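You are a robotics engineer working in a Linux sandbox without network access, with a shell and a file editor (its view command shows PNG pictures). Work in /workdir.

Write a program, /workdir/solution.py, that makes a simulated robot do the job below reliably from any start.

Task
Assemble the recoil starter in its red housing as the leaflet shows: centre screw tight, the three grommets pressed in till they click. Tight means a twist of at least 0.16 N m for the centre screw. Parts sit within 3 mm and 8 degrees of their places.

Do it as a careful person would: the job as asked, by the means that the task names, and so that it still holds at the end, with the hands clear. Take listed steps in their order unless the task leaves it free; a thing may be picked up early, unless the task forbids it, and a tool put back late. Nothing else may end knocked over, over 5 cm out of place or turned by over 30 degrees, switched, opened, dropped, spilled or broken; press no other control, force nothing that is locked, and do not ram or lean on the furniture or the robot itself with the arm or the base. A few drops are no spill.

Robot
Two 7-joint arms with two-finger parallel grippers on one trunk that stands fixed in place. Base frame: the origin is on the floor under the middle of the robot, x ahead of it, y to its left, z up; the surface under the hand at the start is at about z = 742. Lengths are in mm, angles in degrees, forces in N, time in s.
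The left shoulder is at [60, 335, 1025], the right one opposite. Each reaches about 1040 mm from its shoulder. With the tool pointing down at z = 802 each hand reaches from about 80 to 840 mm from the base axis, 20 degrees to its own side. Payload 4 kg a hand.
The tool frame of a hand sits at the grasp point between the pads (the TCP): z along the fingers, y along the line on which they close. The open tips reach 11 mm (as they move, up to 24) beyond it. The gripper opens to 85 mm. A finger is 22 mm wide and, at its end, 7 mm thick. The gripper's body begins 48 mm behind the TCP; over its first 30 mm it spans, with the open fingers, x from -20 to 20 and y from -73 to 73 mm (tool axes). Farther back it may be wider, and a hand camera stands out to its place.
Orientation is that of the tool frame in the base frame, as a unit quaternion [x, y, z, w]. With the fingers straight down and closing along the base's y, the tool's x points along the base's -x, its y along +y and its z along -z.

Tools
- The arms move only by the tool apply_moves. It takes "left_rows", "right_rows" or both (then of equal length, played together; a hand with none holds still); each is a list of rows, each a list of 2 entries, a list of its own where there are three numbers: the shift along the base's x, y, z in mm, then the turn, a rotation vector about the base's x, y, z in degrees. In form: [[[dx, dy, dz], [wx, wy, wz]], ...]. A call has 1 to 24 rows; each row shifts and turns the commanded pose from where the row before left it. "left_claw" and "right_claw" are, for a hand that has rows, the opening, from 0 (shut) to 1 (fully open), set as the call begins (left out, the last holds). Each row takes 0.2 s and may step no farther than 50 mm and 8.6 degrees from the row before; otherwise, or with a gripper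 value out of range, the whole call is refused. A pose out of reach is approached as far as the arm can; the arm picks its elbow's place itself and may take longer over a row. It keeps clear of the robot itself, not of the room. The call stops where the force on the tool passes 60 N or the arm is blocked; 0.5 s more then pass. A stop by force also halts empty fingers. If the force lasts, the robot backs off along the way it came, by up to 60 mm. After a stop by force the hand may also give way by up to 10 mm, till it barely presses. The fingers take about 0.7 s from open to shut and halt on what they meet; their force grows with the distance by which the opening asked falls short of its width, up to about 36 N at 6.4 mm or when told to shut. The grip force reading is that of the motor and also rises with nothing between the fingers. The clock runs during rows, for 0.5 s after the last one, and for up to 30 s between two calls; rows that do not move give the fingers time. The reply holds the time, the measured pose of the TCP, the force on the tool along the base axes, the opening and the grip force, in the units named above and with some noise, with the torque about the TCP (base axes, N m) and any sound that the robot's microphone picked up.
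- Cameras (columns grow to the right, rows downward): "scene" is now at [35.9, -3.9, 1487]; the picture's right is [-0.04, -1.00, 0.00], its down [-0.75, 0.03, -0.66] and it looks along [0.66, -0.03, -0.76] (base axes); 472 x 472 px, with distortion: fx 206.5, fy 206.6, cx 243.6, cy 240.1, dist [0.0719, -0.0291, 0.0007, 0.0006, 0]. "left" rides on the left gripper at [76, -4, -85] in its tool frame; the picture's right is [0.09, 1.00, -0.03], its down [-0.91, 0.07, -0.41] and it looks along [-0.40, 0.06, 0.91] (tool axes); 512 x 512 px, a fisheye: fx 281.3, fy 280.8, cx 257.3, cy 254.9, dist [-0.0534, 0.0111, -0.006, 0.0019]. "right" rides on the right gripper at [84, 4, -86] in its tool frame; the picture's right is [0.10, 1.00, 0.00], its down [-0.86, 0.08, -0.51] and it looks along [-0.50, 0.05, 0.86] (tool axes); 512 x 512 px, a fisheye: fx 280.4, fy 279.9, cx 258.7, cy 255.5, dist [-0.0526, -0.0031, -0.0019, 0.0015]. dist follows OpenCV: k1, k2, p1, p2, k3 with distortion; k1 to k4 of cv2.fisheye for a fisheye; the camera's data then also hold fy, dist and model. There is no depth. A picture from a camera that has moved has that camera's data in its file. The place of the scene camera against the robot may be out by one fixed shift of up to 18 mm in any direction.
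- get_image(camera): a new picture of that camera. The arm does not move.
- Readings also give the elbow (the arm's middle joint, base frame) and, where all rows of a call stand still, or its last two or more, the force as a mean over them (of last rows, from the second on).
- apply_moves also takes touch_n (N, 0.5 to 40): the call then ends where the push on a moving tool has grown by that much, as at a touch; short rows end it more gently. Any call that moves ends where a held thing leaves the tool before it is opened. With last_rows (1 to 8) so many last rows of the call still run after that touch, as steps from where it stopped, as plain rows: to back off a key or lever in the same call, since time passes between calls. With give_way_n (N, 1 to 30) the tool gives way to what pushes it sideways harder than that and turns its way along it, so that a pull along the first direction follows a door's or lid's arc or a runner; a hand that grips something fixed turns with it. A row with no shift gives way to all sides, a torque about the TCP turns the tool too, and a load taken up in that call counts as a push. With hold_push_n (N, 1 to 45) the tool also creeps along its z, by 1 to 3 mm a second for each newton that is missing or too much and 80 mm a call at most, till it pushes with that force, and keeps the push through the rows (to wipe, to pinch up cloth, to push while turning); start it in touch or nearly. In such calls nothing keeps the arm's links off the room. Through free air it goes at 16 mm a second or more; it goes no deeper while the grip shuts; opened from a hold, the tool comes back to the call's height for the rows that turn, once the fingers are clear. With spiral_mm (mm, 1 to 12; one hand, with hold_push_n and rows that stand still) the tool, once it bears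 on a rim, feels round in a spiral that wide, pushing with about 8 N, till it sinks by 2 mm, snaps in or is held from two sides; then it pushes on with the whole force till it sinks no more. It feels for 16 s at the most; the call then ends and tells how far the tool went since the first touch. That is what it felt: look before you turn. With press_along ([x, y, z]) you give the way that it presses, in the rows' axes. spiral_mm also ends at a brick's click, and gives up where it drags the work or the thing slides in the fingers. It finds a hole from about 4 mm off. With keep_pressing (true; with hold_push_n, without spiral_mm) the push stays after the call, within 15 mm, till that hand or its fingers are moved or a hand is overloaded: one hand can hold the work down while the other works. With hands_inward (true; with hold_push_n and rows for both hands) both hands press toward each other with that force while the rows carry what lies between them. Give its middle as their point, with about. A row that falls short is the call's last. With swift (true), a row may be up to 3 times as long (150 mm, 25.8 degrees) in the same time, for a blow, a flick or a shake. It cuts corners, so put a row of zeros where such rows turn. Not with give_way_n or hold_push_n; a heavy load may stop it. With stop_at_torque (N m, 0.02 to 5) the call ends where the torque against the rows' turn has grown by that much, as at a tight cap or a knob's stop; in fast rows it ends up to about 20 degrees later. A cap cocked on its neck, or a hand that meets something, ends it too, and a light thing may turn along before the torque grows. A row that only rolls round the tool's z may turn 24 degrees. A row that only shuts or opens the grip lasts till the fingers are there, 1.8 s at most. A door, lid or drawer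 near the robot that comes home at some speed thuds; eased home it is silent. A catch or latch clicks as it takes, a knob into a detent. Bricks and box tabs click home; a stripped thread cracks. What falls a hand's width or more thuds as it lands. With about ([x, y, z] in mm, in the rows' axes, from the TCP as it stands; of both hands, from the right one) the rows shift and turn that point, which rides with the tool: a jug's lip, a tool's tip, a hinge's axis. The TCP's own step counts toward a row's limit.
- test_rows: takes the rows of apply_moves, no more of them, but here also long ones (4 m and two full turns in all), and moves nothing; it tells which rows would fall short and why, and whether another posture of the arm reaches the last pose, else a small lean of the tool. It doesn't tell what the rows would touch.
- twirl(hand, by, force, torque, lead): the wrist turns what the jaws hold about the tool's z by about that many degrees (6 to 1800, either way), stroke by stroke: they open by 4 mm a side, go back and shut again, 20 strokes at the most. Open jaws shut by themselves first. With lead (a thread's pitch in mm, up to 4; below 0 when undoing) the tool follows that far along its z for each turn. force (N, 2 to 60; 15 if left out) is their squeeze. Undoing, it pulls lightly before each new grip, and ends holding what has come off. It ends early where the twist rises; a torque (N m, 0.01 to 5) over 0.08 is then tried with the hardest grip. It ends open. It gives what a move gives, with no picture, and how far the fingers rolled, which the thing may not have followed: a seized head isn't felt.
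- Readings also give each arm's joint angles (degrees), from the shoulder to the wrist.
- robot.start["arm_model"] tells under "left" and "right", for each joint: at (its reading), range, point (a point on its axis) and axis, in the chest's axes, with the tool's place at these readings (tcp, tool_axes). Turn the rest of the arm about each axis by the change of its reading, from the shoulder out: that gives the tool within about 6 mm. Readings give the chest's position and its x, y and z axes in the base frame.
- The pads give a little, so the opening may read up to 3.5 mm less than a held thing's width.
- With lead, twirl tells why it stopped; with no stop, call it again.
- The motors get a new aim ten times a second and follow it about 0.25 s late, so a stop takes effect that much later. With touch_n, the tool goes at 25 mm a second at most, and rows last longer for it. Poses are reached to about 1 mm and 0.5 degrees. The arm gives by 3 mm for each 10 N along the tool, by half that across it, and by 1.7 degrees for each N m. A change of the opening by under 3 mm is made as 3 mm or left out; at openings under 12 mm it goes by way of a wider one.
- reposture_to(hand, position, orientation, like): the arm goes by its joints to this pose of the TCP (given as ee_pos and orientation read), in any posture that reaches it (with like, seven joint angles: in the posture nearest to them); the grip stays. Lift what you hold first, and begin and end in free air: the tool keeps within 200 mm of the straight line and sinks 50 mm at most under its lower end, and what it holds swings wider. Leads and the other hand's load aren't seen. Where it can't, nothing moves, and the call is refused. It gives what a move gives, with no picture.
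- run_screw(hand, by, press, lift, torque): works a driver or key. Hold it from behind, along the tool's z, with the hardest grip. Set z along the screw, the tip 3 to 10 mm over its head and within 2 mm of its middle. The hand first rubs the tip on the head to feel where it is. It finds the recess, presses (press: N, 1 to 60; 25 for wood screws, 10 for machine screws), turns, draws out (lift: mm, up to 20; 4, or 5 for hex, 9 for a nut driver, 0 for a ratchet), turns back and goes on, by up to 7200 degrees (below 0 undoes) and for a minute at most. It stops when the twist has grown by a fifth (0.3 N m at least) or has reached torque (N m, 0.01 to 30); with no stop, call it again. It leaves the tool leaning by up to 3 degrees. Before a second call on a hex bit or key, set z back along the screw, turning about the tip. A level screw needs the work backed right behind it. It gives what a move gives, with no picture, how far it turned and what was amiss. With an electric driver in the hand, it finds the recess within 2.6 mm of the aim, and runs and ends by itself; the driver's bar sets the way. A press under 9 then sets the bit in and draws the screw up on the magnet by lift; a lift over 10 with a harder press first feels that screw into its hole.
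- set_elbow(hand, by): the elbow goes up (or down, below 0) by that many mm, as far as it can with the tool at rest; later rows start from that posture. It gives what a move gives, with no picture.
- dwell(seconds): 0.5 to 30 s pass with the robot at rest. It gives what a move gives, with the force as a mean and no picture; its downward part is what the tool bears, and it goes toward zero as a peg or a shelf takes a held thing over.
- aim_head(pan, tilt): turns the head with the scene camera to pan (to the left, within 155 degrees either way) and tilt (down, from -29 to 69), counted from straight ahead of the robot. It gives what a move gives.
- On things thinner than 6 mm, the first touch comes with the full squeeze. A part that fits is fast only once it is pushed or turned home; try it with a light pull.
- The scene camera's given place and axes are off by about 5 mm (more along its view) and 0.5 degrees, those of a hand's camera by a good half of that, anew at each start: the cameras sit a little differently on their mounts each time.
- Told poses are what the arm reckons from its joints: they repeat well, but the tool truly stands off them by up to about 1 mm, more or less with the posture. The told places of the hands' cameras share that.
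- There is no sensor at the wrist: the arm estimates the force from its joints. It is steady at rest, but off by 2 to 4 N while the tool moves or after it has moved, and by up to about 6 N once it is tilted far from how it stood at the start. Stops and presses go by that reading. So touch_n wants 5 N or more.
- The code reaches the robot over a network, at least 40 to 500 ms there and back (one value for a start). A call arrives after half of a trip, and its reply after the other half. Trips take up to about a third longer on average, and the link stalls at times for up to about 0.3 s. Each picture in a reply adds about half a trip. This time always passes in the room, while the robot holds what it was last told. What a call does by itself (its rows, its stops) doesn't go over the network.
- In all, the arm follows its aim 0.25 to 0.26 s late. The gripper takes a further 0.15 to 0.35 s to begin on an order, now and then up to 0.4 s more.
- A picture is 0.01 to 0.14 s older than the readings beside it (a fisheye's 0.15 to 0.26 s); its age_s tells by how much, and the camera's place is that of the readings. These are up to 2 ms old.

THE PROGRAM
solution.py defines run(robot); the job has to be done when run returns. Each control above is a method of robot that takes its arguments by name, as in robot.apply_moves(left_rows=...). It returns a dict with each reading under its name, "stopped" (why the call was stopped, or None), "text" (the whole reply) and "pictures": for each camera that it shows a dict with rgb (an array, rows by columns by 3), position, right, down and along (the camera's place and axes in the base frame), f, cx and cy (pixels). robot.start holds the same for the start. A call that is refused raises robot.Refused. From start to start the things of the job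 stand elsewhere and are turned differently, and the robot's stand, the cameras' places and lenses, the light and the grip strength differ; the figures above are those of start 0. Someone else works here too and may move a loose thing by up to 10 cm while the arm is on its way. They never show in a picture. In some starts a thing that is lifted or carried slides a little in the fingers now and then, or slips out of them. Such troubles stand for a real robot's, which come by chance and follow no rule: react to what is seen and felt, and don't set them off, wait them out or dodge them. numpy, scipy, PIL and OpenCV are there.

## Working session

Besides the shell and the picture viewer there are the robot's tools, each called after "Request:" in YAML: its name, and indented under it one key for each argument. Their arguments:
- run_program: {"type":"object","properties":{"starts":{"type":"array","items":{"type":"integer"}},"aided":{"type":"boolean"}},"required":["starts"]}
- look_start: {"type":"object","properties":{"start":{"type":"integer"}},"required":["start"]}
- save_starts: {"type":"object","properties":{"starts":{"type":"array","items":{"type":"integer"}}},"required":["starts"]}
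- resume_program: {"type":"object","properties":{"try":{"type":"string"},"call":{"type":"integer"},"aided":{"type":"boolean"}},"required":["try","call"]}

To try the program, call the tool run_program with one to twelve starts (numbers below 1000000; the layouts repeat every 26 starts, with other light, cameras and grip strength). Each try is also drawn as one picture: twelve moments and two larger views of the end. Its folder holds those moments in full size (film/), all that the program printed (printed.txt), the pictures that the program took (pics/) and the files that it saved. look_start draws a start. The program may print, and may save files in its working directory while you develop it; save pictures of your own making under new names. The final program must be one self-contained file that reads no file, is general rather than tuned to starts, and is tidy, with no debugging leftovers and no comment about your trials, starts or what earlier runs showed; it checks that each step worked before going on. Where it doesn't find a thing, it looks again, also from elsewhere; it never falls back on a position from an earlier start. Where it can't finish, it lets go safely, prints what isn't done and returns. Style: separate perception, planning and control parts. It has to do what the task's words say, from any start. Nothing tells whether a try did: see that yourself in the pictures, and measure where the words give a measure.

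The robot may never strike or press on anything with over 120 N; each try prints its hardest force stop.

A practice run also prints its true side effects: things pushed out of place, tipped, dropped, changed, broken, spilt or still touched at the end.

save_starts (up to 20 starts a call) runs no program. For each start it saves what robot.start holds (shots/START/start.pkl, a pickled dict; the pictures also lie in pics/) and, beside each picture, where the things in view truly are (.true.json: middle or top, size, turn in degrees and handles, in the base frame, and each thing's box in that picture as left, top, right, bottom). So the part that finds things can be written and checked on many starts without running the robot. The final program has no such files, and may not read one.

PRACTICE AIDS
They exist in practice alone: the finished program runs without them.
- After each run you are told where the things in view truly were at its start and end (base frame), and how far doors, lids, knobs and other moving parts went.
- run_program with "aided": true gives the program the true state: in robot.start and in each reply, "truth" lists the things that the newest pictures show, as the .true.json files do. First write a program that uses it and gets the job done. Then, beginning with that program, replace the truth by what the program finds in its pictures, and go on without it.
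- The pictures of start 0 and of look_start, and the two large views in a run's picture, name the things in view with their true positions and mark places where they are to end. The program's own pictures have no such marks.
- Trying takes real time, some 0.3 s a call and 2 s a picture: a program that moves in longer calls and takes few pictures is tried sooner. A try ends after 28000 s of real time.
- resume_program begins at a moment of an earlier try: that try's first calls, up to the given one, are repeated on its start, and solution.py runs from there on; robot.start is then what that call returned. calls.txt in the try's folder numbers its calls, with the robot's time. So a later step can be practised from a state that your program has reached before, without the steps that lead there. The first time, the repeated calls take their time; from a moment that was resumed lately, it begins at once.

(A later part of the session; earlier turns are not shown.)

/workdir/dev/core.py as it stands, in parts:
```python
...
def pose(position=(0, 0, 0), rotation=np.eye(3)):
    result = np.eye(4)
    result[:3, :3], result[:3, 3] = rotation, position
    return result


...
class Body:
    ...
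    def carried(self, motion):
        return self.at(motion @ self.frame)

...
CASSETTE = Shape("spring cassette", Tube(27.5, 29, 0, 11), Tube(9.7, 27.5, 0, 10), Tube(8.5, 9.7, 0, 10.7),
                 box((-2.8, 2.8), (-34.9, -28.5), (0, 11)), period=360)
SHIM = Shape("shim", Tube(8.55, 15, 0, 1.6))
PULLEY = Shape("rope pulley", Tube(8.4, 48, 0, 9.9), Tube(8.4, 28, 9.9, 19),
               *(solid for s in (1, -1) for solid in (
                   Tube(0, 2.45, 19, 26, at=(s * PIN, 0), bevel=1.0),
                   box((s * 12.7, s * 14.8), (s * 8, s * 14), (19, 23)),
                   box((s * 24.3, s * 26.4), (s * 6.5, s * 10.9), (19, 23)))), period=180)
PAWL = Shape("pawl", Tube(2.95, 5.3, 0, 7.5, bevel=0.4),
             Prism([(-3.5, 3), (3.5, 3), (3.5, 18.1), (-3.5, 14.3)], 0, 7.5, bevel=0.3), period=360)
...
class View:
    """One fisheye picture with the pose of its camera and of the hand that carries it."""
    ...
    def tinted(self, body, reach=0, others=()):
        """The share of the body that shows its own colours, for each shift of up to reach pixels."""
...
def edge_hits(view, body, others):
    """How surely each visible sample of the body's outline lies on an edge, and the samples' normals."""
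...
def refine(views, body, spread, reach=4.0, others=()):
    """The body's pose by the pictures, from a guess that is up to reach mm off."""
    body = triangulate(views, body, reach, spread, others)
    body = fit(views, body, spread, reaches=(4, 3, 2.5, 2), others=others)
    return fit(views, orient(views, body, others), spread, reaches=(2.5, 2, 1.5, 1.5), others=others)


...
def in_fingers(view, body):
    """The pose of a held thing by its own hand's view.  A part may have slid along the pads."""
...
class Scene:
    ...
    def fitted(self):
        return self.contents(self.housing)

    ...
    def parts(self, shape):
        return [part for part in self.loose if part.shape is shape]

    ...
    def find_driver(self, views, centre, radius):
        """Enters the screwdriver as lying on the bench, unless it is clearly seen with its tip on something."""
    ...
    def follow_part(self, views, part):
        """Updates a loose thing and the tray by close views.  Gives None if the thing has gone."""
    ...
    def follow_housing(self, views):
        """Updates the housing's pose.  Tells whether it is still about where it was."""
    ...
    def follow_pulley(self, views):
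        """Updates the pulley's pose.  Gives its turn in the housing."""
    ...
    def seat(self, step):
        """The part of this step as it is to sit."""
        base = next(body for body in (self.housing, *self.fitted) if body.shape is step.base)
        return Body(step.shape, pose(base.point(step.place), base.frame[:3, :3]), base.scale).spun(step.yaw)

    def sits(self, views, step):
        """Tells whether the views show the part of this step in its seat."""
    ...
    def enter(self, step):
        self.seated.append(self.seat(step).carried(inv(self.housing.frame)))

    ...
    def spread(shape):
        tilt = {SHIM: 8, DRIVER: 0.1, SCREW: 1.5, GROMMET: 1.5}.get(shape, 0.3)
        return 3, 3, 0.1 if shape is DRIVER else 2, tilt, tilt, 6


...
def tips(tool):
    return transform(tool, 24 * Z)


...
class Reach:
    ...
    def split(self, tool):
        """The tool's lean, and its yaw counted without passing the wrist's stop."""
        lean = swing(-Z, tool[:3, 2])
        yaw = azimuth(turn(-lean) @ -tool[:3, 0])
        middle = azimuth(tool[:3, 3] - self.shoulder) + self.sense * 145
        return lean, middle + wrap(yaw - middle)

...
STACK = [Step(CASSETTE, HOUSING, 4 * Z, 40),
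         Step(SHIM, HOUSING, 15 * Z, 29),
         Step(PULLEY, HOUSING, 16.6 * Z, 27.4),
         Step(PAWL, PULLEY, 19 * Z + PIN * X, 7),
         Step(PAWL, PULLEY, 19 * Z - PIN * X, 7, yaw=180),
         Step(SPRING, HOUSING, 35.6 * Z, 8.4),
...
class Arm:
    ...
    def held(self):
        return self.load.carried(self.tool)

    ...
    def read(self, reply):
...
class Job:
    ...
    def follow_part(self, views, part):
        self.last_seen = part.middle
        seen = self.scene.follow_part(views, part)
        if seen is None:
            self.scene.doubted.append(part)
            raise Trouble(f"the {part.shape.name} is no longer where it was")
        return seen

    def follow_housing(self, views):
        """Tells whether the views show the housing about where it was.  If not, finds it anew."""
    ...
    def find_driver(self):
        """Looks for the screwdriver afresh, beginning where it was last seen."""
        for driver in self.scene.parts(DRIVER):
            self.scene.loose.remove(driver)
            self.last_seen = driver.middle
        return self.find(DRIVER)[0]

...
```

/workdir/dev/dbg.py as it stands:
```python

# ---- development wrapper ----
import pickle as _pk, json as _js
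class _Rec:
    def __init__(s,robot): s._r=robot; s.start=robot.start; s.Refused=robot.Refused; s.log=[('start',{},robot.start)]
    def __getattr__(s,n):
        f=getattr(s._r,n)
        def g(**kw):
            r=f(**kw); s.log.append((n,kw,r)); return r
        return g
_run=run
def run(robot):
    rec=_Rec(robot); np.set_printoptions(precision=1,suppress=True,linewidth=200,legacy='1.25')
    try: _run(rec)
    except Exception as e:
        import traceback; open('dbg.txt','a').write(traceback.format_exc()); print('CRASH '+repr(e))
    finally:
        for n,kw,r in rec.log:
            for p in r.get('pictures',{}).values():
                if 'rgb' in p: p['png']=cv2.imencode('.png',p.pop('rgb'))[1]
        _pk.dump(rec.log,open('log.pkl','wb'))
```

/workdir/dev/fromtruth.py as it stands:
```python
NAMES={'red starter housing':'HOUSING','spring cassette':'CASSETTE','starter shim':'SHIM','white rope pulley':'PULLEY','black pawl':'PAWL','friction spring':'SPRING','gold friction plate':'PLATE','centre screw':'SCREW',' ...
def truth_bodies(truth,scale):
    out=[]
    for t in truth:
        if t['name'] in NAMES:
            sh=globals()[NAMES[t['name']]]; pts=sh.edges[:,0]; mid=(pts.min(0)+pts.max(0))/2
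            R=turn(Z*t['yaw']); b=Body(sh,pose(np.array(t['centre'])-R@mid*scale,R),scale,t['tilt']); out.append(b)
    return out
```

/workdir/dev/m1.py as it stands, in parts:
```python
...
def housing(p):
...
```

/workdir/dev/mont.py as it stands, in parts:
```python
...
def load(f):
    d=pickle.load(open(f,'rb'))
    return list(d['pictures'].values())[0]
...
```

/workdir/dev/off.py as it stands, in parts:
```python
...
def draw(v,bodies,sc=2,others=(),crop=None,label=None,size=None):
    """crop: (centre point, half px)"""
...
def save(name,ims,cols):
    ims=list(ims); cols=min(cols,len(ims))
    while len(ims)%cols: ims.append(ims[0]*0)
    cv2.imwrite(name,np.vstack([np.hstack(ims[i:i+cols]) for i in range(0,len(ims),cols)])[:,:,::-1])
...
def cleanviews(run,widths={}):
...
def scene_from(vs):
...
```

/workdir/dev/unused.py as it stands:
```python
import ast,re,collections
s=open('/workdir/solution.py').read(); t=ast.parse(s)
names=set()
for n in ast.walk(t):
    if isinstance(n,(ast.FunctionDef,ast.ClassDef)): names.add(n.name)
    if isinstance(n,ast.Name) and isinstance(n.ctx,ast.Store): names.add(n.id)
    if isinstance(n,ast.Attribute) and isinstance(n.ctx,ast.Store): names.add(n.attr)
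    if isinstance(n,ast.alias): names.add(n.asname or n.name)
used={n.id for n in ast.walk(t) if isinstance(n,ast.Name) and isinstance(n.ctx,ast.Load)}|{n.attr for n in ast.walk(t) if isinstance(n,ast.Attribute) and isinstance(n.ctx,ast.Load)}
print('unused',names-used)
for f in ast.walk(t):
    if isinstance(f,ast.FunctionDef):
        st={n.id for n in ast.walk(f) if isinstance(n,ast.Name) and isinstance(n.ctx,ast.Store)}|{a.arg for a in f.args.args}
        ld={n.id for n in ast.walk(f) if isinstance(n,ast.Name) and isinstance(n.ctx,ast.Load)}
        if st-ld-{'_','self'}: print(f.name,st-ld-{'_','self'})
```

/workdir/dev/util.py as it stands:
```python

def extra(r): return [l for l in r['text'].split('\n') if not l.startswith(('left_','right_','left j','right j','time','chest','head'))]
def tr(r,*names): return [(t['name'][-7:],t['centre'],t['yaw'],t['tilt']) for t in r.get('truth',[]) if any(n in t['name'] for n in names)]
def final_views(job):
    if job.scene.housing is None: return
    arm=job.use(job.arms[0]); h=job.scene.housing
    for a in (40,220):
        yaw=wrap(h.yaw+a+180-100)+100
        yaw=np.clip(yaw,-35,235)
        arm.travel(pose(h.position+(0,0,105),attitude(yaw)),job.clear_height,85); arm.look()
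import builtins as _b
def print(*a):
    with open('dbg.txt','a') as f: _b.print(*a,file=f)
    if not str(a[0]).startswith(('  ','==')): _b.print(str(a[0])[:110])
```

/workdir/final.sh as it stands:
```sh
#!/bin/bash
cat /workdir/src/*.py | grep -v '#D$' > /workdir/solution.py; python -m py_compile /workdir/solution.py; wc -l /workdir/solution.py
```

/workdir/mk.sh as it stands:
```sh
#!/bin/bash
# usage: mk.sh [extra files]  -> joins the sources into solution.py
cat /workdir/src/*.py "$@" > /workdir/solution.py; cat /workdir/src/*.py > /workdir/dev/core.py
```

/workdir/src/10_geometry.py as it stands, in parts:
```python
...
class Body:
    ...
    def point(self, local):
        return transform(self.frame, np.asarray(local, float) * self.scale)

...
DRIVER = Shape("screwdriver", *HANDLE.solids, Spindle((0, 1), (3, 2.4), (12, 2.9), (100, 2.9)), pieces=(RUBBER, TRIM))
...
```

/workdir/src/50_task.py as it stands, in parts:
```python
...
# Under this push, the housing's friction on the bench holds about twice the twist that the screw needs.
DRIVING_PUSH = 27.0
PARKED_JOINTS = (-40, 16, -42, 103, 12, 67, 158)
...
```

```bash
cd /workdir && sed -i 's/^DRIVING_PUSH = 27.0/DRIVING_PUSH = 23.0/' src/50_task.py && ./final.sh && python dev/unused.py && awk 'length>120' solution.py; grep -n "print(" solution.py; cp solution.py /tmp/final_v1.py
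```

```text
2344 /workdir/solution.py
unused {'_'}
girth {'height'}
outline {'eye'}
sees {'others'}
tools {'pinch'}
1724:                print(f"The {self.side} arm stays in its posture ({refusal}).")
2312:            print(f"Trying to {name}: {trouble}.")
2340:        print("Not done: " + ", ".join(task[0] for task in tasks) + "." if tasks else "The starter is assembled.")
```

Request:
run_program:
  starts: [13,14,15,16]

```text
start 13: the program ran to its end; ended at 2462 s after 1039 calls; force stops 0; side effects: none; picture: runs/047_start13/film.png
truly, at the start (base frame, mm): red starter housing middle [595.0, 26.0, 762.0], turned -60.0 degrees; spring cassette middle [497.0, 269.0, 746.0], turned -68.0 degrees; starter shim middle [597.0, -112.0, 759.0], turned -106.0 degrees; white rope pulley middle [607.0, 136.0, 753.0], turned -75.0 degrees; black pawl middle [670.0, -115.0, 754.0], turned -13.0 degrees; black pawl middle [628.0, -118.0, 754.0], turned 6.0 degrees; friction spring middle [610.0, -170.0, 754.0], turned -87.0 degrees; gold friction plate middle [464.0, 109.0, 745.0], turned -109.0 degrees; centre screw middle [651.0, -154.0, 758.0], turned -92.0 degrees; rubber grommet middle [512.0, -110.0, 758.0], turned -99.0 degrees; rubber grommet middle [543.0, -139.0, 758.0], turned -79.0 degrees; rubber grommet middle [528.0, -175.0, 759.0], turned -91.0 degrees; cross screwdriver middle [713.0, 81.0, 755.0], turned -97.0 degrees; orange ring nut middle [501.0, -369.0, 752.0], turned -127.0 degrees; scrap tray middle [677.0, 393.0, 755.0], turned -103.0 degrees; new filter middle [487.0, 513.0, 766.0], turned -52.0 degrees
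truly, at the end (base frame, mm): red starter housing middle [598.0, 30.0, 762.0], turned -81.0 degrees; white rope pulley middle [591.0, 28.0, 769.0], turned -80.0 degrees; black pawl middle [582.0, 45.0, 778.0], turned 102.0 degrees; black pawl middle [600.0, 11.0, 778.0], turned -80.0 degrees; gold friction plate middle [591.0, 29.0, 786.0], turned -112.0 degrees; centre screw middle [591.0, 28.0, 780.0], turned 66.0 degrees; rubber grommet middle [649.0, 38.0, 767.0], turned -111.0 degrees; rubber grommet middle [554.0, 74.0, 767.0], turned -79.0 degrees; rubber grommet middle [582.0, -30.0, 748.0], turned 175.0 degrees; orange ring nut middle [501.0, -369.0, 752.0], turned -127.0 degrees; new filter middle [487.0, 513.0, 766.0], turned -52.0 degrees; iron impeller middle [526.0, -460.0, 754.0], turned -67.0 degrees; cream diffuser middle [512.0, -572.0, 767.0], turned -94.0 degrees; red neck ring middle [612.0, -445.0, 744.0]; scrap tray middle [677.0, 393.0, 755.0], turned -103.0 degrees; grey hose tail middle [710.0, -457.0, 764.0], turned -111.0 degrees
Trying to fit the friction plate: the friction plate cannot be gripped as it lies.
Trying to fit grommet 1: the grommet slipped out of the fingers.
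Trying to fit grommet 3: the grommet cannot be gripped as it lies.
Trying to fit grommet 3: the grommet cannot be gripped as it lies.
Trying to fit grommet 3: the grommet was not found.
Trying to fit grommet 3: the grommet was not found.
Not done: fit grommet 3, press grommet 3 in.

start 14: the program ran to its end; ended at 5738 s after 2309 calls; force stops 0; side effects: none; picture: runs/047_start14/film.png
truly, at the start (base frame, mm): red starter housing middle [638.0, 8.0, 759.0], turned -73.0 degrees; spring cassette middle [501.0, 140.0, 741.0], turned -67.0 degrees; starter shim middle [608.0, -135.0, 752.0], turned -92.0 degrees; white rope pulley middle [694.0, 193.0, 749.0], turned -112.0 degrees; black pawl middle [691.0, -111.0, 750.0], turned -4.0 degrees; black pawl middle [645.0, -100.0, 750.0], turned -8.0 degrees; friction spring middle [608.0, -182.0, 750.0], turned -109.0 degrees; gold friction plate middle [580.0, 233.0, 740.0], turned -110.0 degrees; centre screw middle [687.0, -183.0, 758.0], turned -91.0 degrees; rubber grommet middle [536.0, -106.0, 755.0], turned -91.0 degrees; rubber grommet middle [515.0, -140.0, 754.0], turned -100.0 degrees; rubber grommet middle [515.0, -188.0, 754.0], turned -95.0 degrees; orange ring nut middle [529.0, -408.0, 746.0], turned -104.0 degrees; red neck ring middle [621.0, -443.0, 739.0]; cross screwdriver middle [745.0, 24.0, 751.0], turned -89.0 degrees; scrap tray middle [670.0, 389.0, 750.0], turned -117.0 degrees
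truly, at the end (base frame, mm): red starter housing middle [638.0, 9.0, 759.0], turned -73.0 degrees; white rope pulley middle [631.0, 7.0, 766.0], turned -80.0 degrees; black pawl middle [496.0, 6.0, 740.0], turned -85.0 degrees; black pawl middle [640.0, -11.0, 776.0], turned -81.0 degrees; friction spring middle [608.0, -182.0, 750.0], turned -109.0 degrees; gold friction plate middle [580.0, 233.0, 740.0], turned -110.0 degrees; centre screw middle [687.0, -183.0, 758.0], turned -91.0 degrees; rubber grommet middle [536.0, -106.0, 755.0], turned -91.0 degrees; rubber grommet middle [515.0, -140.0, 754.0], turned -100.0 degrees; rubber grommet middle [515.0, -188.0, 754.0], turned -95.0 degrees; new filter middle [540.0, 465.0, 762.0], turned -77.0 degrees; orange ring nut middle [529.0, -408.0, 746.0], turned -104.0 degrees; iron impeller middle [483.0, -534.0, 749.0], turned -109.0 degrees; red neck ring middle [621.0, -443.0, 739.0]; scrap tray middle [670.0, 389.0, 750.0], turned -117.0 degrees; cream diffuser middle [522.0, -645.0, 761.0], turned -129.0 degrees
Trying to fit the pawl: the pawl does not sit in its place.
Trying to fit the pawl: the pawl cannot be gripped as it lies.
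Trying to fit the pawl: the pawl cannot be gripped as it lies.
Trying to fit the pawl: the pawl slipped out of the fingers.
Trying to fit the pawl: the pawl cannot be gripped as it lies.
Trying to fit the pawl: the pawl slipped out of the fingers.
Trying to fit the pawl: the pawl slipped out of the fingers.
Trying to fit the pawl: the pawl cannot be gripped as it lies.
Trying to fit the pawl: the pawl cannot be gripped as it lies.
Trying to fit the pawl: the pawl does not go in.
Not done: fit the pawl, fit the pawl, fit the friction spring, fit the friction plate, fit the centre screw, run the screw down, tighten the screw, put the screwdriver back, fit grommet 1, press grommet 1 in, fit grommet 2, press grommet 2 in, fit grommet 3, press grommet 3 in.

start 15: the program ran to its end; ended at 2019 s after 1020 calls; force stops 0; side effects: none; picture: runs/047_start15/film.png
truly, at the start (base frame, mm): red starter housing middle [613.0, 74.0, 765.0], turned -93.0 degrees; spring cassette middle [458.0, 114.0, 748.0], turned -58.0 degrees; starter shim middle [606.0, -93.0, 758.0], turned -80.0 degrees; white rope pulley middle [617.0, 203.0, 755.0], turned -97.0 degrees; black pawl middle [677.0, -77.0, 756.0], turned 19.0 degrees; black pawl middle [653.0, -96.0, 756.0], turned -11.0 degrees; friction spring middle [592.0, -144.0, 756.0], turned -83.0 degrees; gold friction plate middle [468.0, 302.0, 747.0], turned -95.0 degrees; centre screw middle [685.0, -117.0, 760.0], turned -102.0 degrees; rubber grommet middle [549.0, -60.0, 760.0], turned -81.0 degrees; rubber grommet middle [536.0, -113.0, 761.0], turned -87.0 degrees; rubber grommet middle [517.0, -157.0, 760.0], turned -80.0 degrees; orange ring nut middle [526.0, -340.0, 753.0],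 turned -82.0 degrees; cross screwdriver middle [724.0, 72.0, 757.0], turned -91.0 degrees; scrap tray middle [628.0, 439.0, 758.0], turned -54.0 degrees; new filter middle [460.0, 501.0, 767.0], turned -58.0 degrees
truly, at the end (base frame, mm): red starter housing middle [618.0, 90.0, 765.0], turned -123.0 degrees; white rope pulley middle [612.0, 94.0, 771.0], turned -121.0 degrees; black pawl middle [607.0, 75.0, 780.0], turned -121.0 degrees; gold friction plate middle [612.0, 94.0, 789.0], turned -168.0 degrees; centre screw middle [612.0, 94.0, 783.0], turned -31.0 degrees; rubber grommet middle [615.0, 154.0, 769.0], turned -108.0 degrees; rubber grommet middle [559.0, 67.0, 769.0], turned -100.0 degrees; rubber grommet middle [662.0, 62.0, 769.0], turned -62.0 degrees; new filter middle [460.0, 501.0, 767.0], turned -58.0 degrees; orange ring nut middle [526.0, -340.0, 753.0], turned -82.0 degrees; iron impeller middle [522.0, -482.0, 756.0], turned -98.0 degrees; scrap tray middle [628.0, 439.0, 758.0], turned -54.0 degrees; cream diffuser middle [509.0, -598.0, 768.0], turned -126.0 degrees; red neck ring middle [634.0, -456.0, 745.0]; grey hose tail middle [676.0, -398.0, 765.0], turned -75.0 degrees; blue pump casing middle [708.0, -561.0, 777.0], turned -101.0 degrees
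Trying to fit the spring cassette: the spring cassette slipped out of the fingers.
Trying to fit the spring cassette: the spring cassette cannot be gripped as it lies.
Trying to fit the pawl: the pawl is no longer where it was.
Trying to fit the friction spring: the friction spring slipped out of the fingers.
Trying to fit the friction plate: the friction plate slipped out of the fingers.
Trying to fit the friction plate: the friction plate cannot be gripped as it lies.
Trying to tighten the screw: the housing has moved.
The starter is assembled.

start 16: the program ran to its end; ended at 1800 s after 845 calls; force stops 0; side effects: none; picture: runs/047_start16/film.png
truly, at the start (base frame, mm): red starter housing middle [567.0, 96.0, 768.0], turned -97.0 degrees; spring cassette middle [493.0, 189.0, 751.0], turned -50.0 degrees; starter shim middle [611.0, -34.0, 764.0], turned -73.0 degrees; white rope pulley middle [622.0, 251.0, 758.0], turned -84.0 degrees; black pawl middle [693.0, -38.0, 759.0], turned 18.0 degrees; black pawl middle [661.0, -27.0, 759.0], turned 0.0 degrees; friction spring middle [658.0, -78.0, 759.0], turned -95.0 degrees; gold friction plate middle [458.0, 327.0, 750.0], turned -104.0 degrees; centre screw middle [671.0, -115.0, 763.0], turned -84.0 degrees; rubber grommet middle [542.0, -42.0, 764.0], turned -85.0 degrees; rubber grommet middle [516.0, -79.0, 763.0], turned -104.0 degrees; rubber grommet middle [536.0, -132.0, 764.0], turned -80.0 degrees; orange ring nut middle [579.0, -299.0, 756.0], turned -76.0 degrees; grey hose tail middle [681.0, -324.0, 767.0], turned -55.0 degrees; iron impeller middle [564.0, -383.0, 759.0], turned -80.0 degrees; red neck ring middle [645.0, -383.0, 749.0]
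truly, at the end (base frame, mm): red starter housing middle [581.0, 96.0, 768.0], turned -103.0 degrees; white rope pulley middle [574.0, 97.0, 774.0], turned -101.0 degrees; black pawl middle [572.0, 116.0, 784.0], turned 80.0 degrees; black pawl middle [576.0, 78.0, 784.0], turned -100.0 degrees; gold friction plate middle [574.0, 97.0, 793.0], turned -84.0 degrees; centre screw middle [574.0, 97.0, 786.0], turned -39.0 degrees; rubber grommet middle [542.0, -42.0, 764.0], turned -85.0 degrees; rubber grommet middle [516.0, -79.0, 763.0], turned -104.0 degrees; rubber grommet middle [536.0, -132.0, 764.0], turned -80.0 degrees; iron impeller middle [564.0, -383.0, 759.0], turned -80.0 degrees; new filter middle [457.0, 574.0, 773.0], turned -78.0 degrees; orange ring nut middle [579.0, -299.0, 756.0], turned -76.0 degrees; scrap tray middle [609.0, 505.0, 760.0], turned -94.0 degrees; red neck ring middle [645.0, -383.0, 749.0]; grey hose tail middle [681.0, -324.0, 767.0], turned -55.0 degrees; cream diffuser middle [607.0, -578.0, 770.0], turned -83.0 degrees
Trying to fit the centre screw: the centre screw does not sit in its place.
Trying to fit the centre screw: the centre screw slipped out of the fingers.
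Trying to tighten the screw: the screwdriver slipped out of the fingers.
Trying to tighten the screw: the screwdriver slipped out of the fingers.
Trying to tighten the screw: the screwdriver is no longer where it was.
Trying to tighten the screw: the screwdriver is no longer where it was.
Trying to tighten the screw: the screwdriver is no longer where it was.
Trying to tighten the screw: the screwdriver is no longer where it was.
Trying to tighten the screw: the screwdriver is no longer where it was.
Trying to tighten the screw: the screwdriver is no longer where it was.
Trying to tighten the screw: the screwdriver is no longer where it was.
Trying to tighten the screw: the fingers missed the screwdriver.
Not done: tighten the screw, put the screwdriver back, fit grommet 1, press grommet 1 in, fit grommet 2, press grommet 2 in, fit grommet 3, press grommet 3 in.
```

```bash
cd /workdir; sed -n 69,100p dev/off.py; ls runs/047_start13 runs/047_start13/pics | head -14; ls runs/047_start13/pics/*.png | wc -l; cat $(ls runs/047_start13/pics/*.json | sed -n 20p); sed -n 30,36p runs/047_start13/calls.txt; for r in 13 14 15 16; do grep -v "apply_moves$\|get_image$" runs/047_start$r/calls.txt | cut -c1-100 | head -3; done
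```

```text
def cleanviews(run,widths={}):
    import json,glob
    st=pickle.load(open(f'/workdir/shots/{run.split("start")[1]}/start.pkl','rb')); V={}; M={}
    cam=lambda p:pose(p['position'],Rotation.from_matrix(np.array([p['right'],p['down'],p['along']],float).T).as_matrix())
    for s in('left','right'):
        M=inv(toolof(st,s))@cam(st['pictures'][s]); vs=[]
        for f in sorted(glob.glob(f'/workdir/runs/{run}/pics/*_{s}.json'),key=lambda f:int(f.split('/')[-1].split('_')[0]))[1:]:
            i=int(f.split('/')[-1].split('_')[0]); p=json.load(open(f)); p['rgb']=cv2.imread(f[:-4]+'png')[:,:,::-1].copy()
            v=View(p,cam(p),cam(p)@inv(M),widths.get(i,(55,70,85)[min(len(vs),2)])); v.side=s; vs.append(v); V[i]=v
        c=inv(pad_error(vs[:3]))
        for v in vs: v.camera=v.tool@c@inv(v.tool)@v.camera
    return dict(sorted(V.items())),st
def scene_from(vs):
    import core
    p=getattr(core,'print',print); core.print=lambda *a:None
    sc=Scene(); sc.find_housing(vs[:6]); sc.find_tray(vs[3:6])
    for s in (PULLEY,CASSETTE,PLATE): sc.find_laid_out(vs[:3],s,sc.housing.position+180*Y,330)
    for s in (*[GROMMET]*3,PAWL,PAWL,SHIM,SPRING,SCREW): sc.find_laid_out(vs[6:9],s,sc.tray.position,130)
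    sc.record,sc.surveyed=vs[:9],list(sc.loose); core.print=p
    return sc
runs/047_start13:
calls.txt
film
film.png
pics
printed.txt
solution.py

runs/047_start13/pics:
000_left.json
000_left.png
000_right.json
000_right.png
000_scene.json
310
{"position": [600.6, -92.1, 930.1], "right": [0.9535, 0.2965, -0.0536], "down": [0.2896, -0.8525, 0.4354], "along": [0.0834, -0.4307, -0.8986], "f": 283.2, "cx": 253.2, "cy": 261.9, "fy": 282.8, "dist": [-0.0339, -0.0113, 0.002, 0.0011], "model": "fisheye", "age_s": 0.184}30 82.3 s apply_moves
31 84.5 s apply_moves
32 85.6 s apply_moves
33 88.0 s apply_moves
34 88.1 s get_image
35 90.5 s apply_moves
36 95.1 s apply_moves
```

```bash
cd /workdir && cat > dev/sheet.py <<'EOF'
# sheet.py RUN x,y,z half size cols idx... : crops round a point (idx: numbers or a:b:step)
import json,glob
from off import *
run=sys.argv[1]; P=np.array(eval(sys.argv[2]),float); half,size,cols=map(int,sys.argv[3:6])
F={int(f.split('/')[-1].split('_')[0]):f for f in glob.glob(f'/workdir/runs/{run}/pics/*.json')}; ids=[]
for a in sys.argv[6:]: ids+=list(range(*map(int,a.split(':')))) if ':' in a else [int(a)]
ims=[]
for i in ids:
    if i not in F: continue
    p=json.load(open(F[i])); p['rgb']=cv2.imread(F[i][:-4]+'png')[:,:,::-1].copy()
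    c=pose(p['position'],Rotation.from_matrix(np.array([p['right'],p['down'],p['along']],float).T).as_matrix())
    v=View(p,c,c,50); ims.append(draw(v,[],crop=(P,int(np.clip(half*280/norm(P-v.eye),10,256))),size=size,label=f'{i}{F[i].split("_")[-1][0]}'))
save('/tmp/a.png',ims,cols)
EOF
for r in 13 14 15 16; do ls runs/047_start$r/pics | sort -n | tail -1; done; ./py dev/sheet.py 047_start13 582,-30,748 60 260 5 262:308:5
```

```text
1101_right.png
2371_left.png
1053_right.png
904_left.png
```

Request:
save_starts:
  starts: [13,14,15,16]

```text
shots/13: start.pkl, pics/000_scene.true.json, pics/000_right.true.json, pics/000_left.true.json
shots/14: start.pkl, pics/000_scene.true.json, pics/000_right.true.json, pics/000_left.true.json
shots/15: start.pkl, pics/000_scene.true.json, pics/000_right.true.json, pics/000_left.true.json
shots/16: start.pkl, pics/000_scene.true.json, pics/000_right.true.json, pics/000_left.true.json
```

View /tmp/a.png

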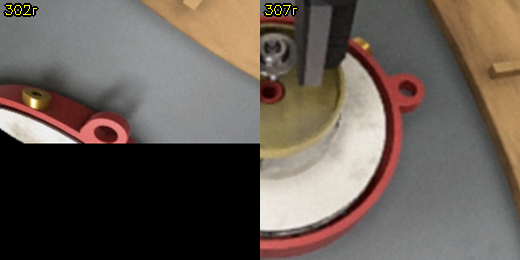

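```bash
cd /workdir && python - <<'EOF'
s=open('dev/sheet.py').read()
s=s.replace("""for a in sys.argv[6:]: ids+=list(range(*map(int,a.split(':')))) if ':' in a else [int(a)]""","""for a in sys.argv[6:]:
    if ':' in a:
        lo,hi,n=map(int,a.split(':')); ks=sorted(k for k in F if lo<=k<=hi); ids+=[ks[int(j)] for j in np.unique(np.linspace(0,len(ks)-1,n).round())]
    else: ids.append(int(a))""")
open('dev/sheet.py','w').write(s)
EOF
./py dev/sheet.py 047_start13 582,-30,750 45 240 6 690:1000:12
```

```text
(no output)
```

View /tmp/a.png

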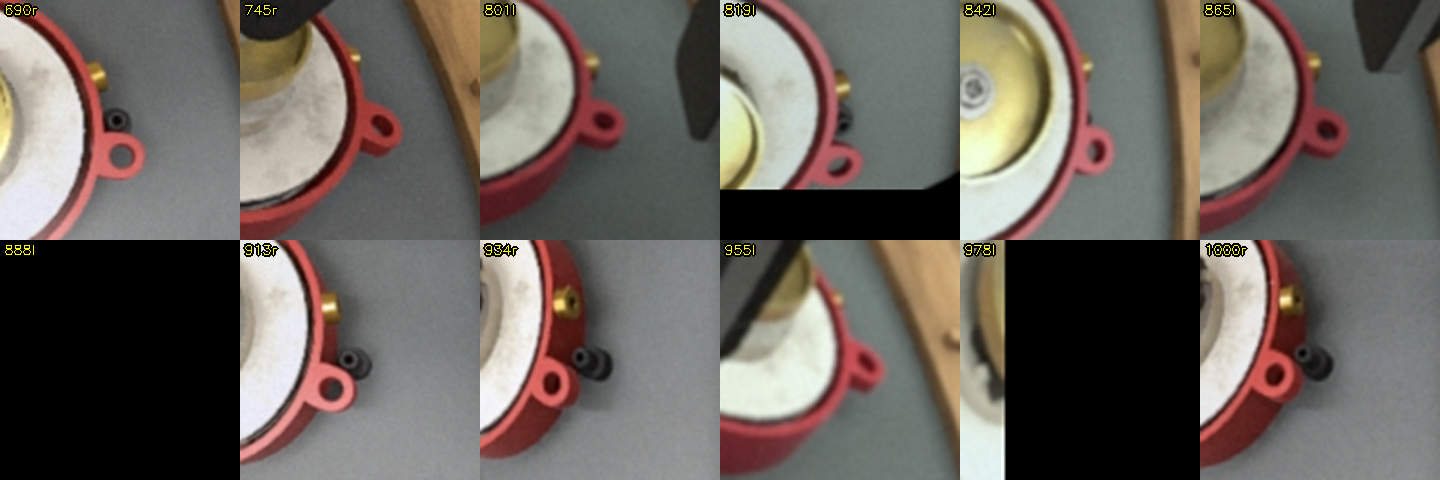

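```bash
cd /workdir && ls runs/047_start14/pics | grep png | sort -n | awk -F_ '$1>130 && $1<420{printf "%s%s ", $1, substr($2,1,1)}'; ./py dev/sheet.py 047_start14 631,7,776 45 240 6 140:260:24
```

```text
132l 137r 139r 148r 153r 155r 166r 168r 181r 183r 189r 192r 204r 207r 220r 222r 230r 232r 237r 239r 241r 243r 247r 249r 251r 254r 256r 259r 261r 263r 267r 269r 277r 287r 289r 291r 294r 296r 298r 301l 303l 315l 322l 324l 326l 329l 331l 333l 335l 337l 343l 351l 353l 355l 358l 360l 362l 364l 366l 374l 384l 386l 388l 391l 393l 395l 397l 399l 409l 419l 
```

View /tmp/a.png

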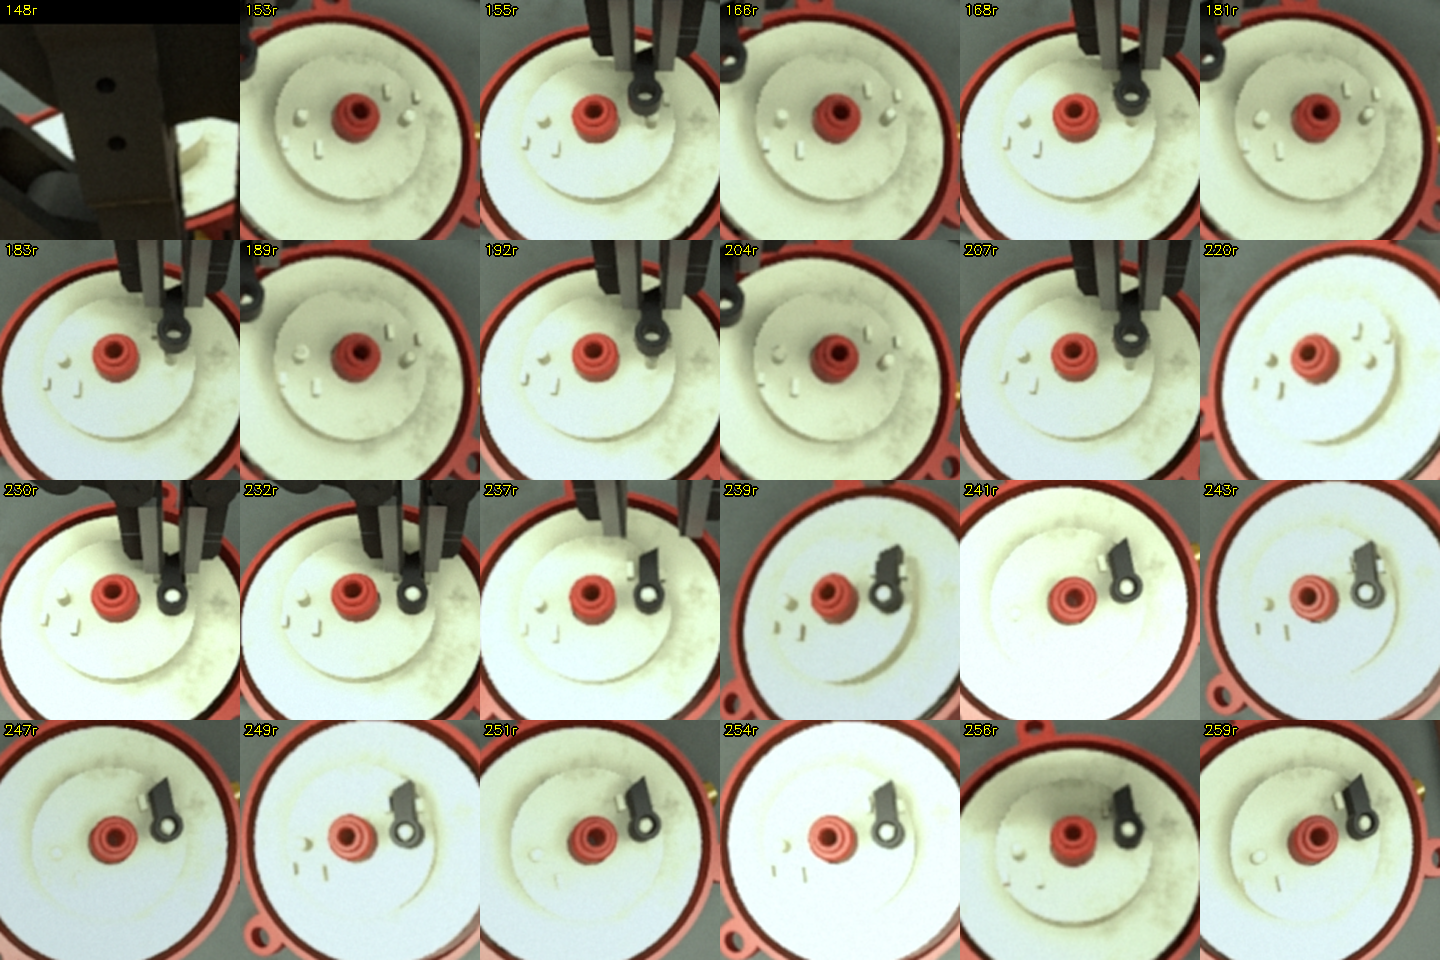

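```bash
cd /workdir && ./mk.sh dev/util.py dev/dbg.py; cat > /tmp/q.py <<'EOF'
from off import *
W={k:6.5 for k in range(148,233)}; W[237]=16
V,st=cleanviews('047_start14',W); ks=list(V)
sc=scene_from([V[k] for k in ks[:9]]); print('scale',sc.housing.scale,sc.housing.position,sc.housing.yaw)
for s in STACK[:3]: sc.enter(s)
sc.loose=[b for b in sc.loose if b.shape not in (CASSETTE,SHIM,PULLEY)]
p=min(sc.parts(PAWL),key=lambda b:norm(b.middle-tips(V[148].tool))); p=sc.follow_part([V[137],V[139]],p); sc.loose.remove(p)
load=in_fingers(V[148],p).carried(inv(V[148].tool)); ims=[]
for a,b in ((153,155),(166,168),(181,183),(189,192),(204,207),(220,222)):
    vs=[V[a],V[b]]; load=in_fingers(V[b],load.carried(V[b].tool)).carried(inv(V[b].tool))
    for v in vs: v.held=[load.carried(v.tool)]
    sc.follow_housing(vs); sc.follow_pulley(vs); print('     seat',sc.seat(STACK[3]).position,'load',load.position, 'held',vs[1].held[0].position)
    if a==153: ims+=[draw(v,[sc.fitted[2],v.held[0]],crop=(sc.seat(STACK[3]).position,60),size=360) for v in vs]
for k in (230,232): V[k].held=[load.carried(V[k].tool)]; sc.follow_pulley([V[k]]); print('  held',V[k].held[0].position)
for a,b in ((237,239),(241,243),(247,249)):
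    vs=[V[a],V[b]]; sc.follow_housing(vs); print(sc.sits(vs,STACK[3]))
ims+=[draw(V[k],[sc.fitted[2],sc.seat(STACK[3])],crop=(sc.seat(STACK[3]).position,60),size=360) for k in (237,239)]
save('/tmp/a.png',ims,4)
EOF
./py /tmp/q.py | grep -v "in hand"
```

```text
scale 1.019464942195753 [631.28   6.5  734.98] -73.4872214859701
  see pawl [ 644.18 -106.16  747.43] 0 -8 0.78
  housing [0.37 0.16 0.32] 0.0 0.8
  pulley [ 0.12  0.28 17.36] 0.3 0.74
     seat [637.87 -12.51 772.  ] load [19.4  -0.02 26.6 ] held [636.01 -10.15 788.92]
  housing [-0.09 -0.13  0.16] 0.0 0.77
  pulley [ 0.02  0.37 17.41] 1.6 0.77
     seat [638.27 -12.39 772.2 ] load [19.93  0.13 26.66] held [636.63 -11.96 788.63]
  housing [0.1  0.04 0.07] 0.0 0.78
  pulley [-0.11  0.37 17.46] 4.6 0.73
     seat [639.27 -11.85 772.35] load [19.8   0.04 26.69] held [638.71 -12.45 789.12]
  housing [0.06 0.14 0.07] 0.0 0.77
  pulley [-0.16  0.28 17.55] 5.0 0.71
     seat [639.36 -11.65 772.5 ] load [19.73 -0.05 26.72] held [639.4  -11.29 789.08]
  housing [-0.03  0.1  -0.16] 0.0 0.78
  pulley [-0.14  0.18 17.49] 5.3 0.71
     seat [639.34 -11.48 772.33] load [19.63 -0.03 26.73] held [639.28 -11.08 789.73]
  housing [-0.3   0.16  0.01] -0.0 0.8
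  pulley [-0.12  0.07 17.52] 9.9 0.68
     seat [640.43 -10.84 772.28] load [19.56 -0.07 26.76] held [639.25 -11.4  789.31]
  pulley [ 0.14  0.42 17.6 ] 11.7 0.57
  held [640.9  -10.86 774.6 ]
  pulley [ 0.1   0.51 17.7 ] 11.8 0.5
  held [637.49 -12.2  774.5 ]
  housing [-0.45  0.26  0.09] 0.1 0.79
  sits [ 0.06 -3.39 -3.41] 1.0 -5.9 0.29
False
  housing [ 0.01  0.19 -0.26] 0.0 0.78
  sits [ 0.52 -4.02  0.26] 1.6 -8.2 0.2
False
  housing [0.08 0.08 0.32] -0.0 0.79
  sits [-0.3  -4.14 -3.47] 0.5 -6.4 0.25
False
```

View /tmp/a.png

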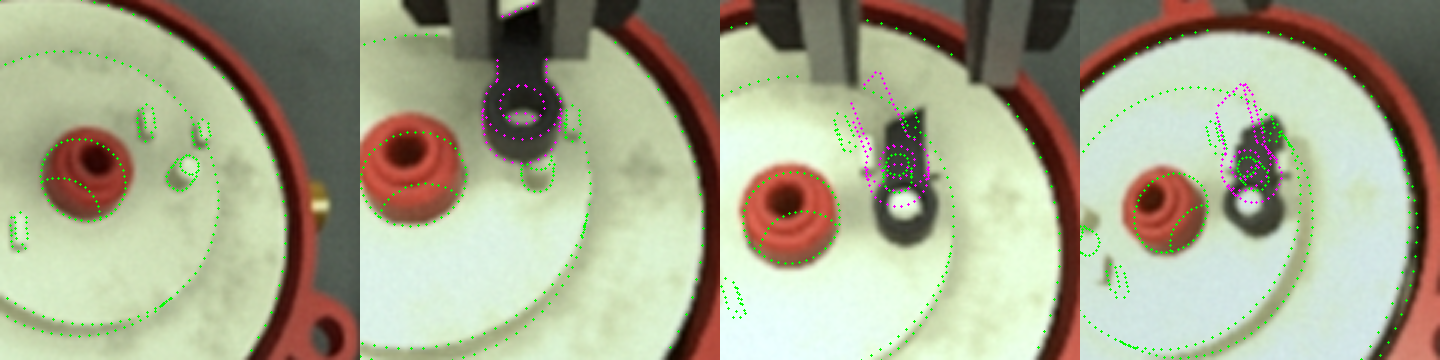

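```bash
cd /workdir && ls runs/047_start16/pics | grep png | sort -n | awk -F_ '$1>630{printf "%s%s ", $1, substr($2,1,1)}'; ./py dev/sheet.py 047_start16 720,90,760 400 288 5 660:800:15
```

```text
637l 648l 650l 652l 654l 656l 658l 664l 672l 679l 681l 683l 686l 688l 698l 704l 706l 708l 710l 712l 714l 716l 725l 732l 734l 736l 738l 740l 742l 744l 749l 751l 753l 755l 757l 760l 762l 767l 769l 771l 773l 775l 777l 779l 784l 786l 788l 790l 792l 794l 796l 802l 804l 806l 808l 810l 812l 814l 819l 821l 823l 825l 827l 829l 831l 836l 838l 841l 843l 845l 847l 849l 854l 856l 858l 860l 862l 864l 866l 874l 883l 886l 888l 890l 892l 904l 
```

View /tmp/a.png

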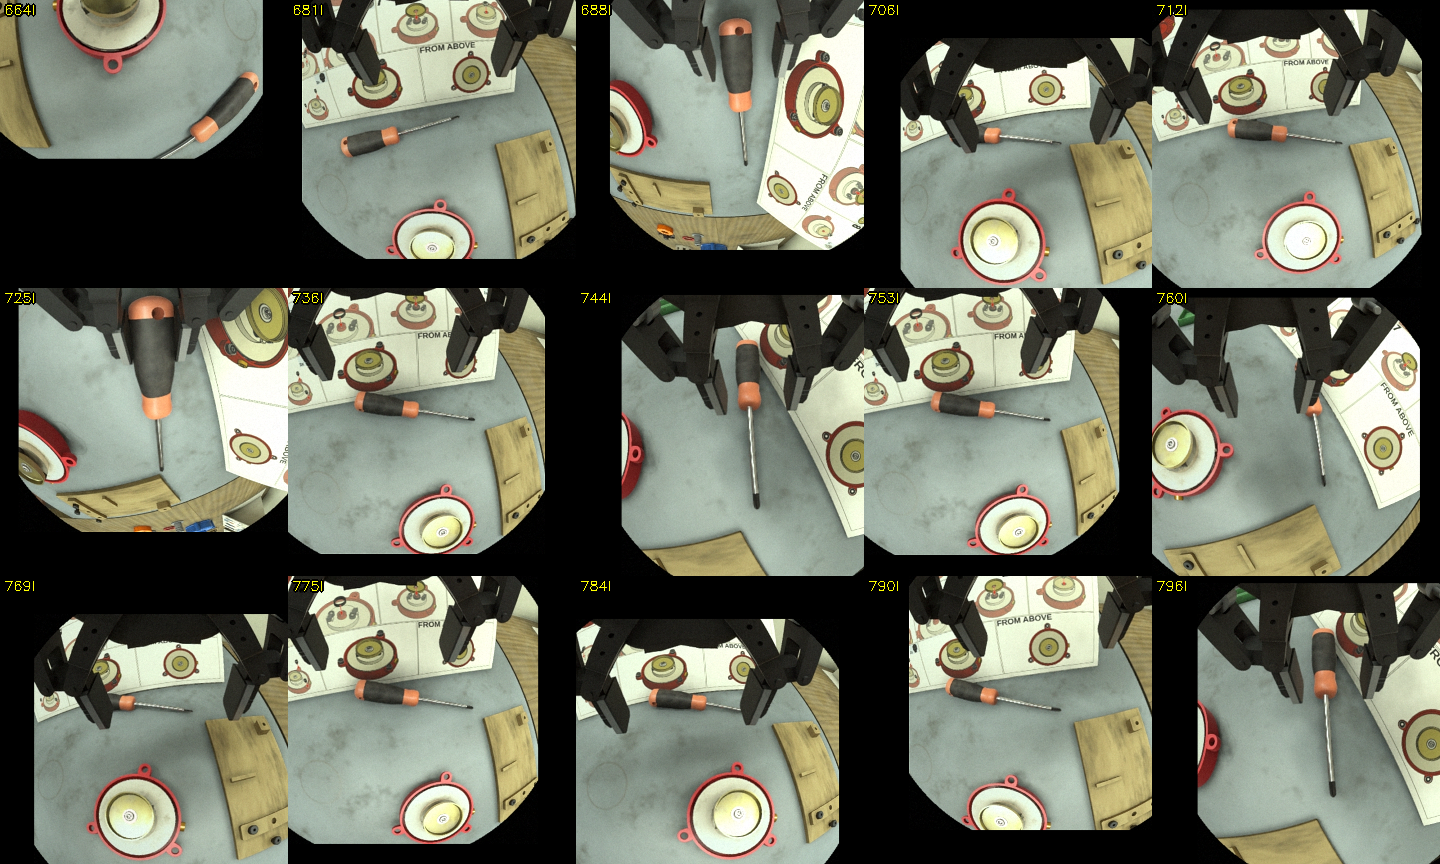

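```bash
cd /workdir && cat > /tmp/q.py <<'EOF'
from off import *
W={k:44 for k in (742,744,760,762,777,779,794,796,812,814,864,866,890,892)}
V,st=cleanviews('047_start16',W); ks=list(V)
sc=scene_from([V[k] for k in ks[:9]]); sc.loose=[]; ims=[]
for a,b in (((736,738,740),(742,744)),((771,773,775),(777,779)),((883,886,888),(890,892))):
    sc.loose=[]; sc.find_driver([V[k] for k in a],np.array([750,100,750.]),280); d=sc.parts(DRIVER)[0]; print(d.scale,sc.floor)
    vs=[V[k] for k in b]
    e=max((refine(vs,d,sc.spread(DRIVER),r) for r in (6,1.5)),key=lambda b:b.support); print(e.support,e.point(82*Z)-d.point(82*Z),[ (round(float(np.mean(v.tinted(e))),2),round(edge_hits(v,e,())[0].mean(),2),len(edge_hits(v,e,())[0])) for v in vs])
    if not ims: ims=[draw(v,[d,e],crop=(d.point(80*Z),h),size=700) for v,h in zip(vs,(120,150))]
save('/tmp/a.png',ims,2)
EOF
./py /tmp/q.py; sed -n '/^class Shape/,/^def box/p' src/10_geometry.py | head -75
```

```text
  driver fits 0.64 0.61 0.1
  see driver [733.46  11.48 749.51] 86 77 0.61
0.9786911993580807 745.5386455046116
0.305364767023035 [0.12 0.49 0.07] [(0.0, np.float32(0.4), 272), (0.55, np.float32(0.48), 468)]
  driver fits 0.67 0.65 0.9
  see driver [733.52  11.31 749.53] 86 77 0.65
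0.9769821424953562 745.5386455046116
0.30846143121351727 [ 0.27  1.27 -0.02] [(0.0, np.float32(0.38), 266), (0.57, np.float32(0.48), 469)]
  driver fits 0.58 0.58 -3.0
  see driver [734.95  10.16 749.24] 86 82 0.58
0.983535174577307 745.5386455046116
0.5681457719428049 [-0.09 -1.7  -0.07] [(0.6, np.float32(0.64), 239), (0.56, np.float32(0.65), 448)]
class Shape:
    """A union of solids, with sample points on the edges that the union keeps.

    period is the turn about its axis after which it looks the same; 0 if it is round.
    pieces are its parts of one colour each.
    """

    def __init__(self, name, *solids, period=0, pieces=()):
        self.name, self.solids, self.period, self.pieces = name, solids, period, pieces or (self,)
        self.height = max(solid.top for solid in solids)

    @cached_property
    def edges(self):
        """Rows of the sharp edge's point, the point on its bevel, and the tangent."""
        rows = []
        for solid in self.solids:
            for points, tangents, out, up, bevel in solid.edges():
                filled = sum(self.distance(points + 0.15 * a * out + 0.04 * b * up) < 0
                             for a, b in product((1, -1), (1, -1)))
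                drawn = points - (filled == 1)[:, None] * bevel / 2 * (out + up)
                rows.append(np.stack([points, drawn, tangents], 1)[filled % 2 == 1])
        return np.concatenate(rows)

    @cached_property
    def filling(self):
        """Sample points inside the shape."""
        corners = self.edges[:, 0]
        points = np.random.default_rng(0).uniform(corners.min(0), corners.max(0), (2000, 3))
        return points[self.distance(points) < -0.5][:80]

    @cached_property
    def radius(self):
        return norm(self.edges[:, 0, :2], axis=1).max()

    def distance(self, points):
        return np.min([solid.distance(points) for solid in self.solids], 0)

    def hides(self, points, eye):
        rays = unit(eye - points)
        return np.any([solid.blocks(points, rays) for solid in self.solids], 0)

    def outline(self, eye):
        """Points and tangents of the edges that can be seen from the eye."""
        flanks = np.concatenate([solid.flanks(eye) for solid in self.solids])
        rows = np.concatenate([self.edges, np.stack([flanks, flanks, np.tile(Z, (len(flanks), 1))], 1)])
        rows = rows[~self.hides(rows[:, 0], eye)]
        return rows[:, 1], rows[:, 2]


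@lru_cache(maxsize=256)
def seen_outline(shape, eye):
    return shape.outline(np.array(eye))


@dataclass(frozen=True, eq=False)
class Body:
    """A shape at a pose and scale; support tells how well the pictures bear it out."""
    shape: Shape
    frame: np.ndarray
    scale: float = 1.0
    support: float = 0.0

    def point(self, local):
        return transform(self.frame, np.asarray(local, float) * self.scale)

    def local(self, points):
        return (points - self.frame[:3, 3]) @ self.frame[:3, :3] / self.scale

    def at(self, frame):
        return replace(self, frame=frame)

    def moved(self, shift):
        return self.at(shifted(self.frame, shift))

    def spun(self, angle):
```

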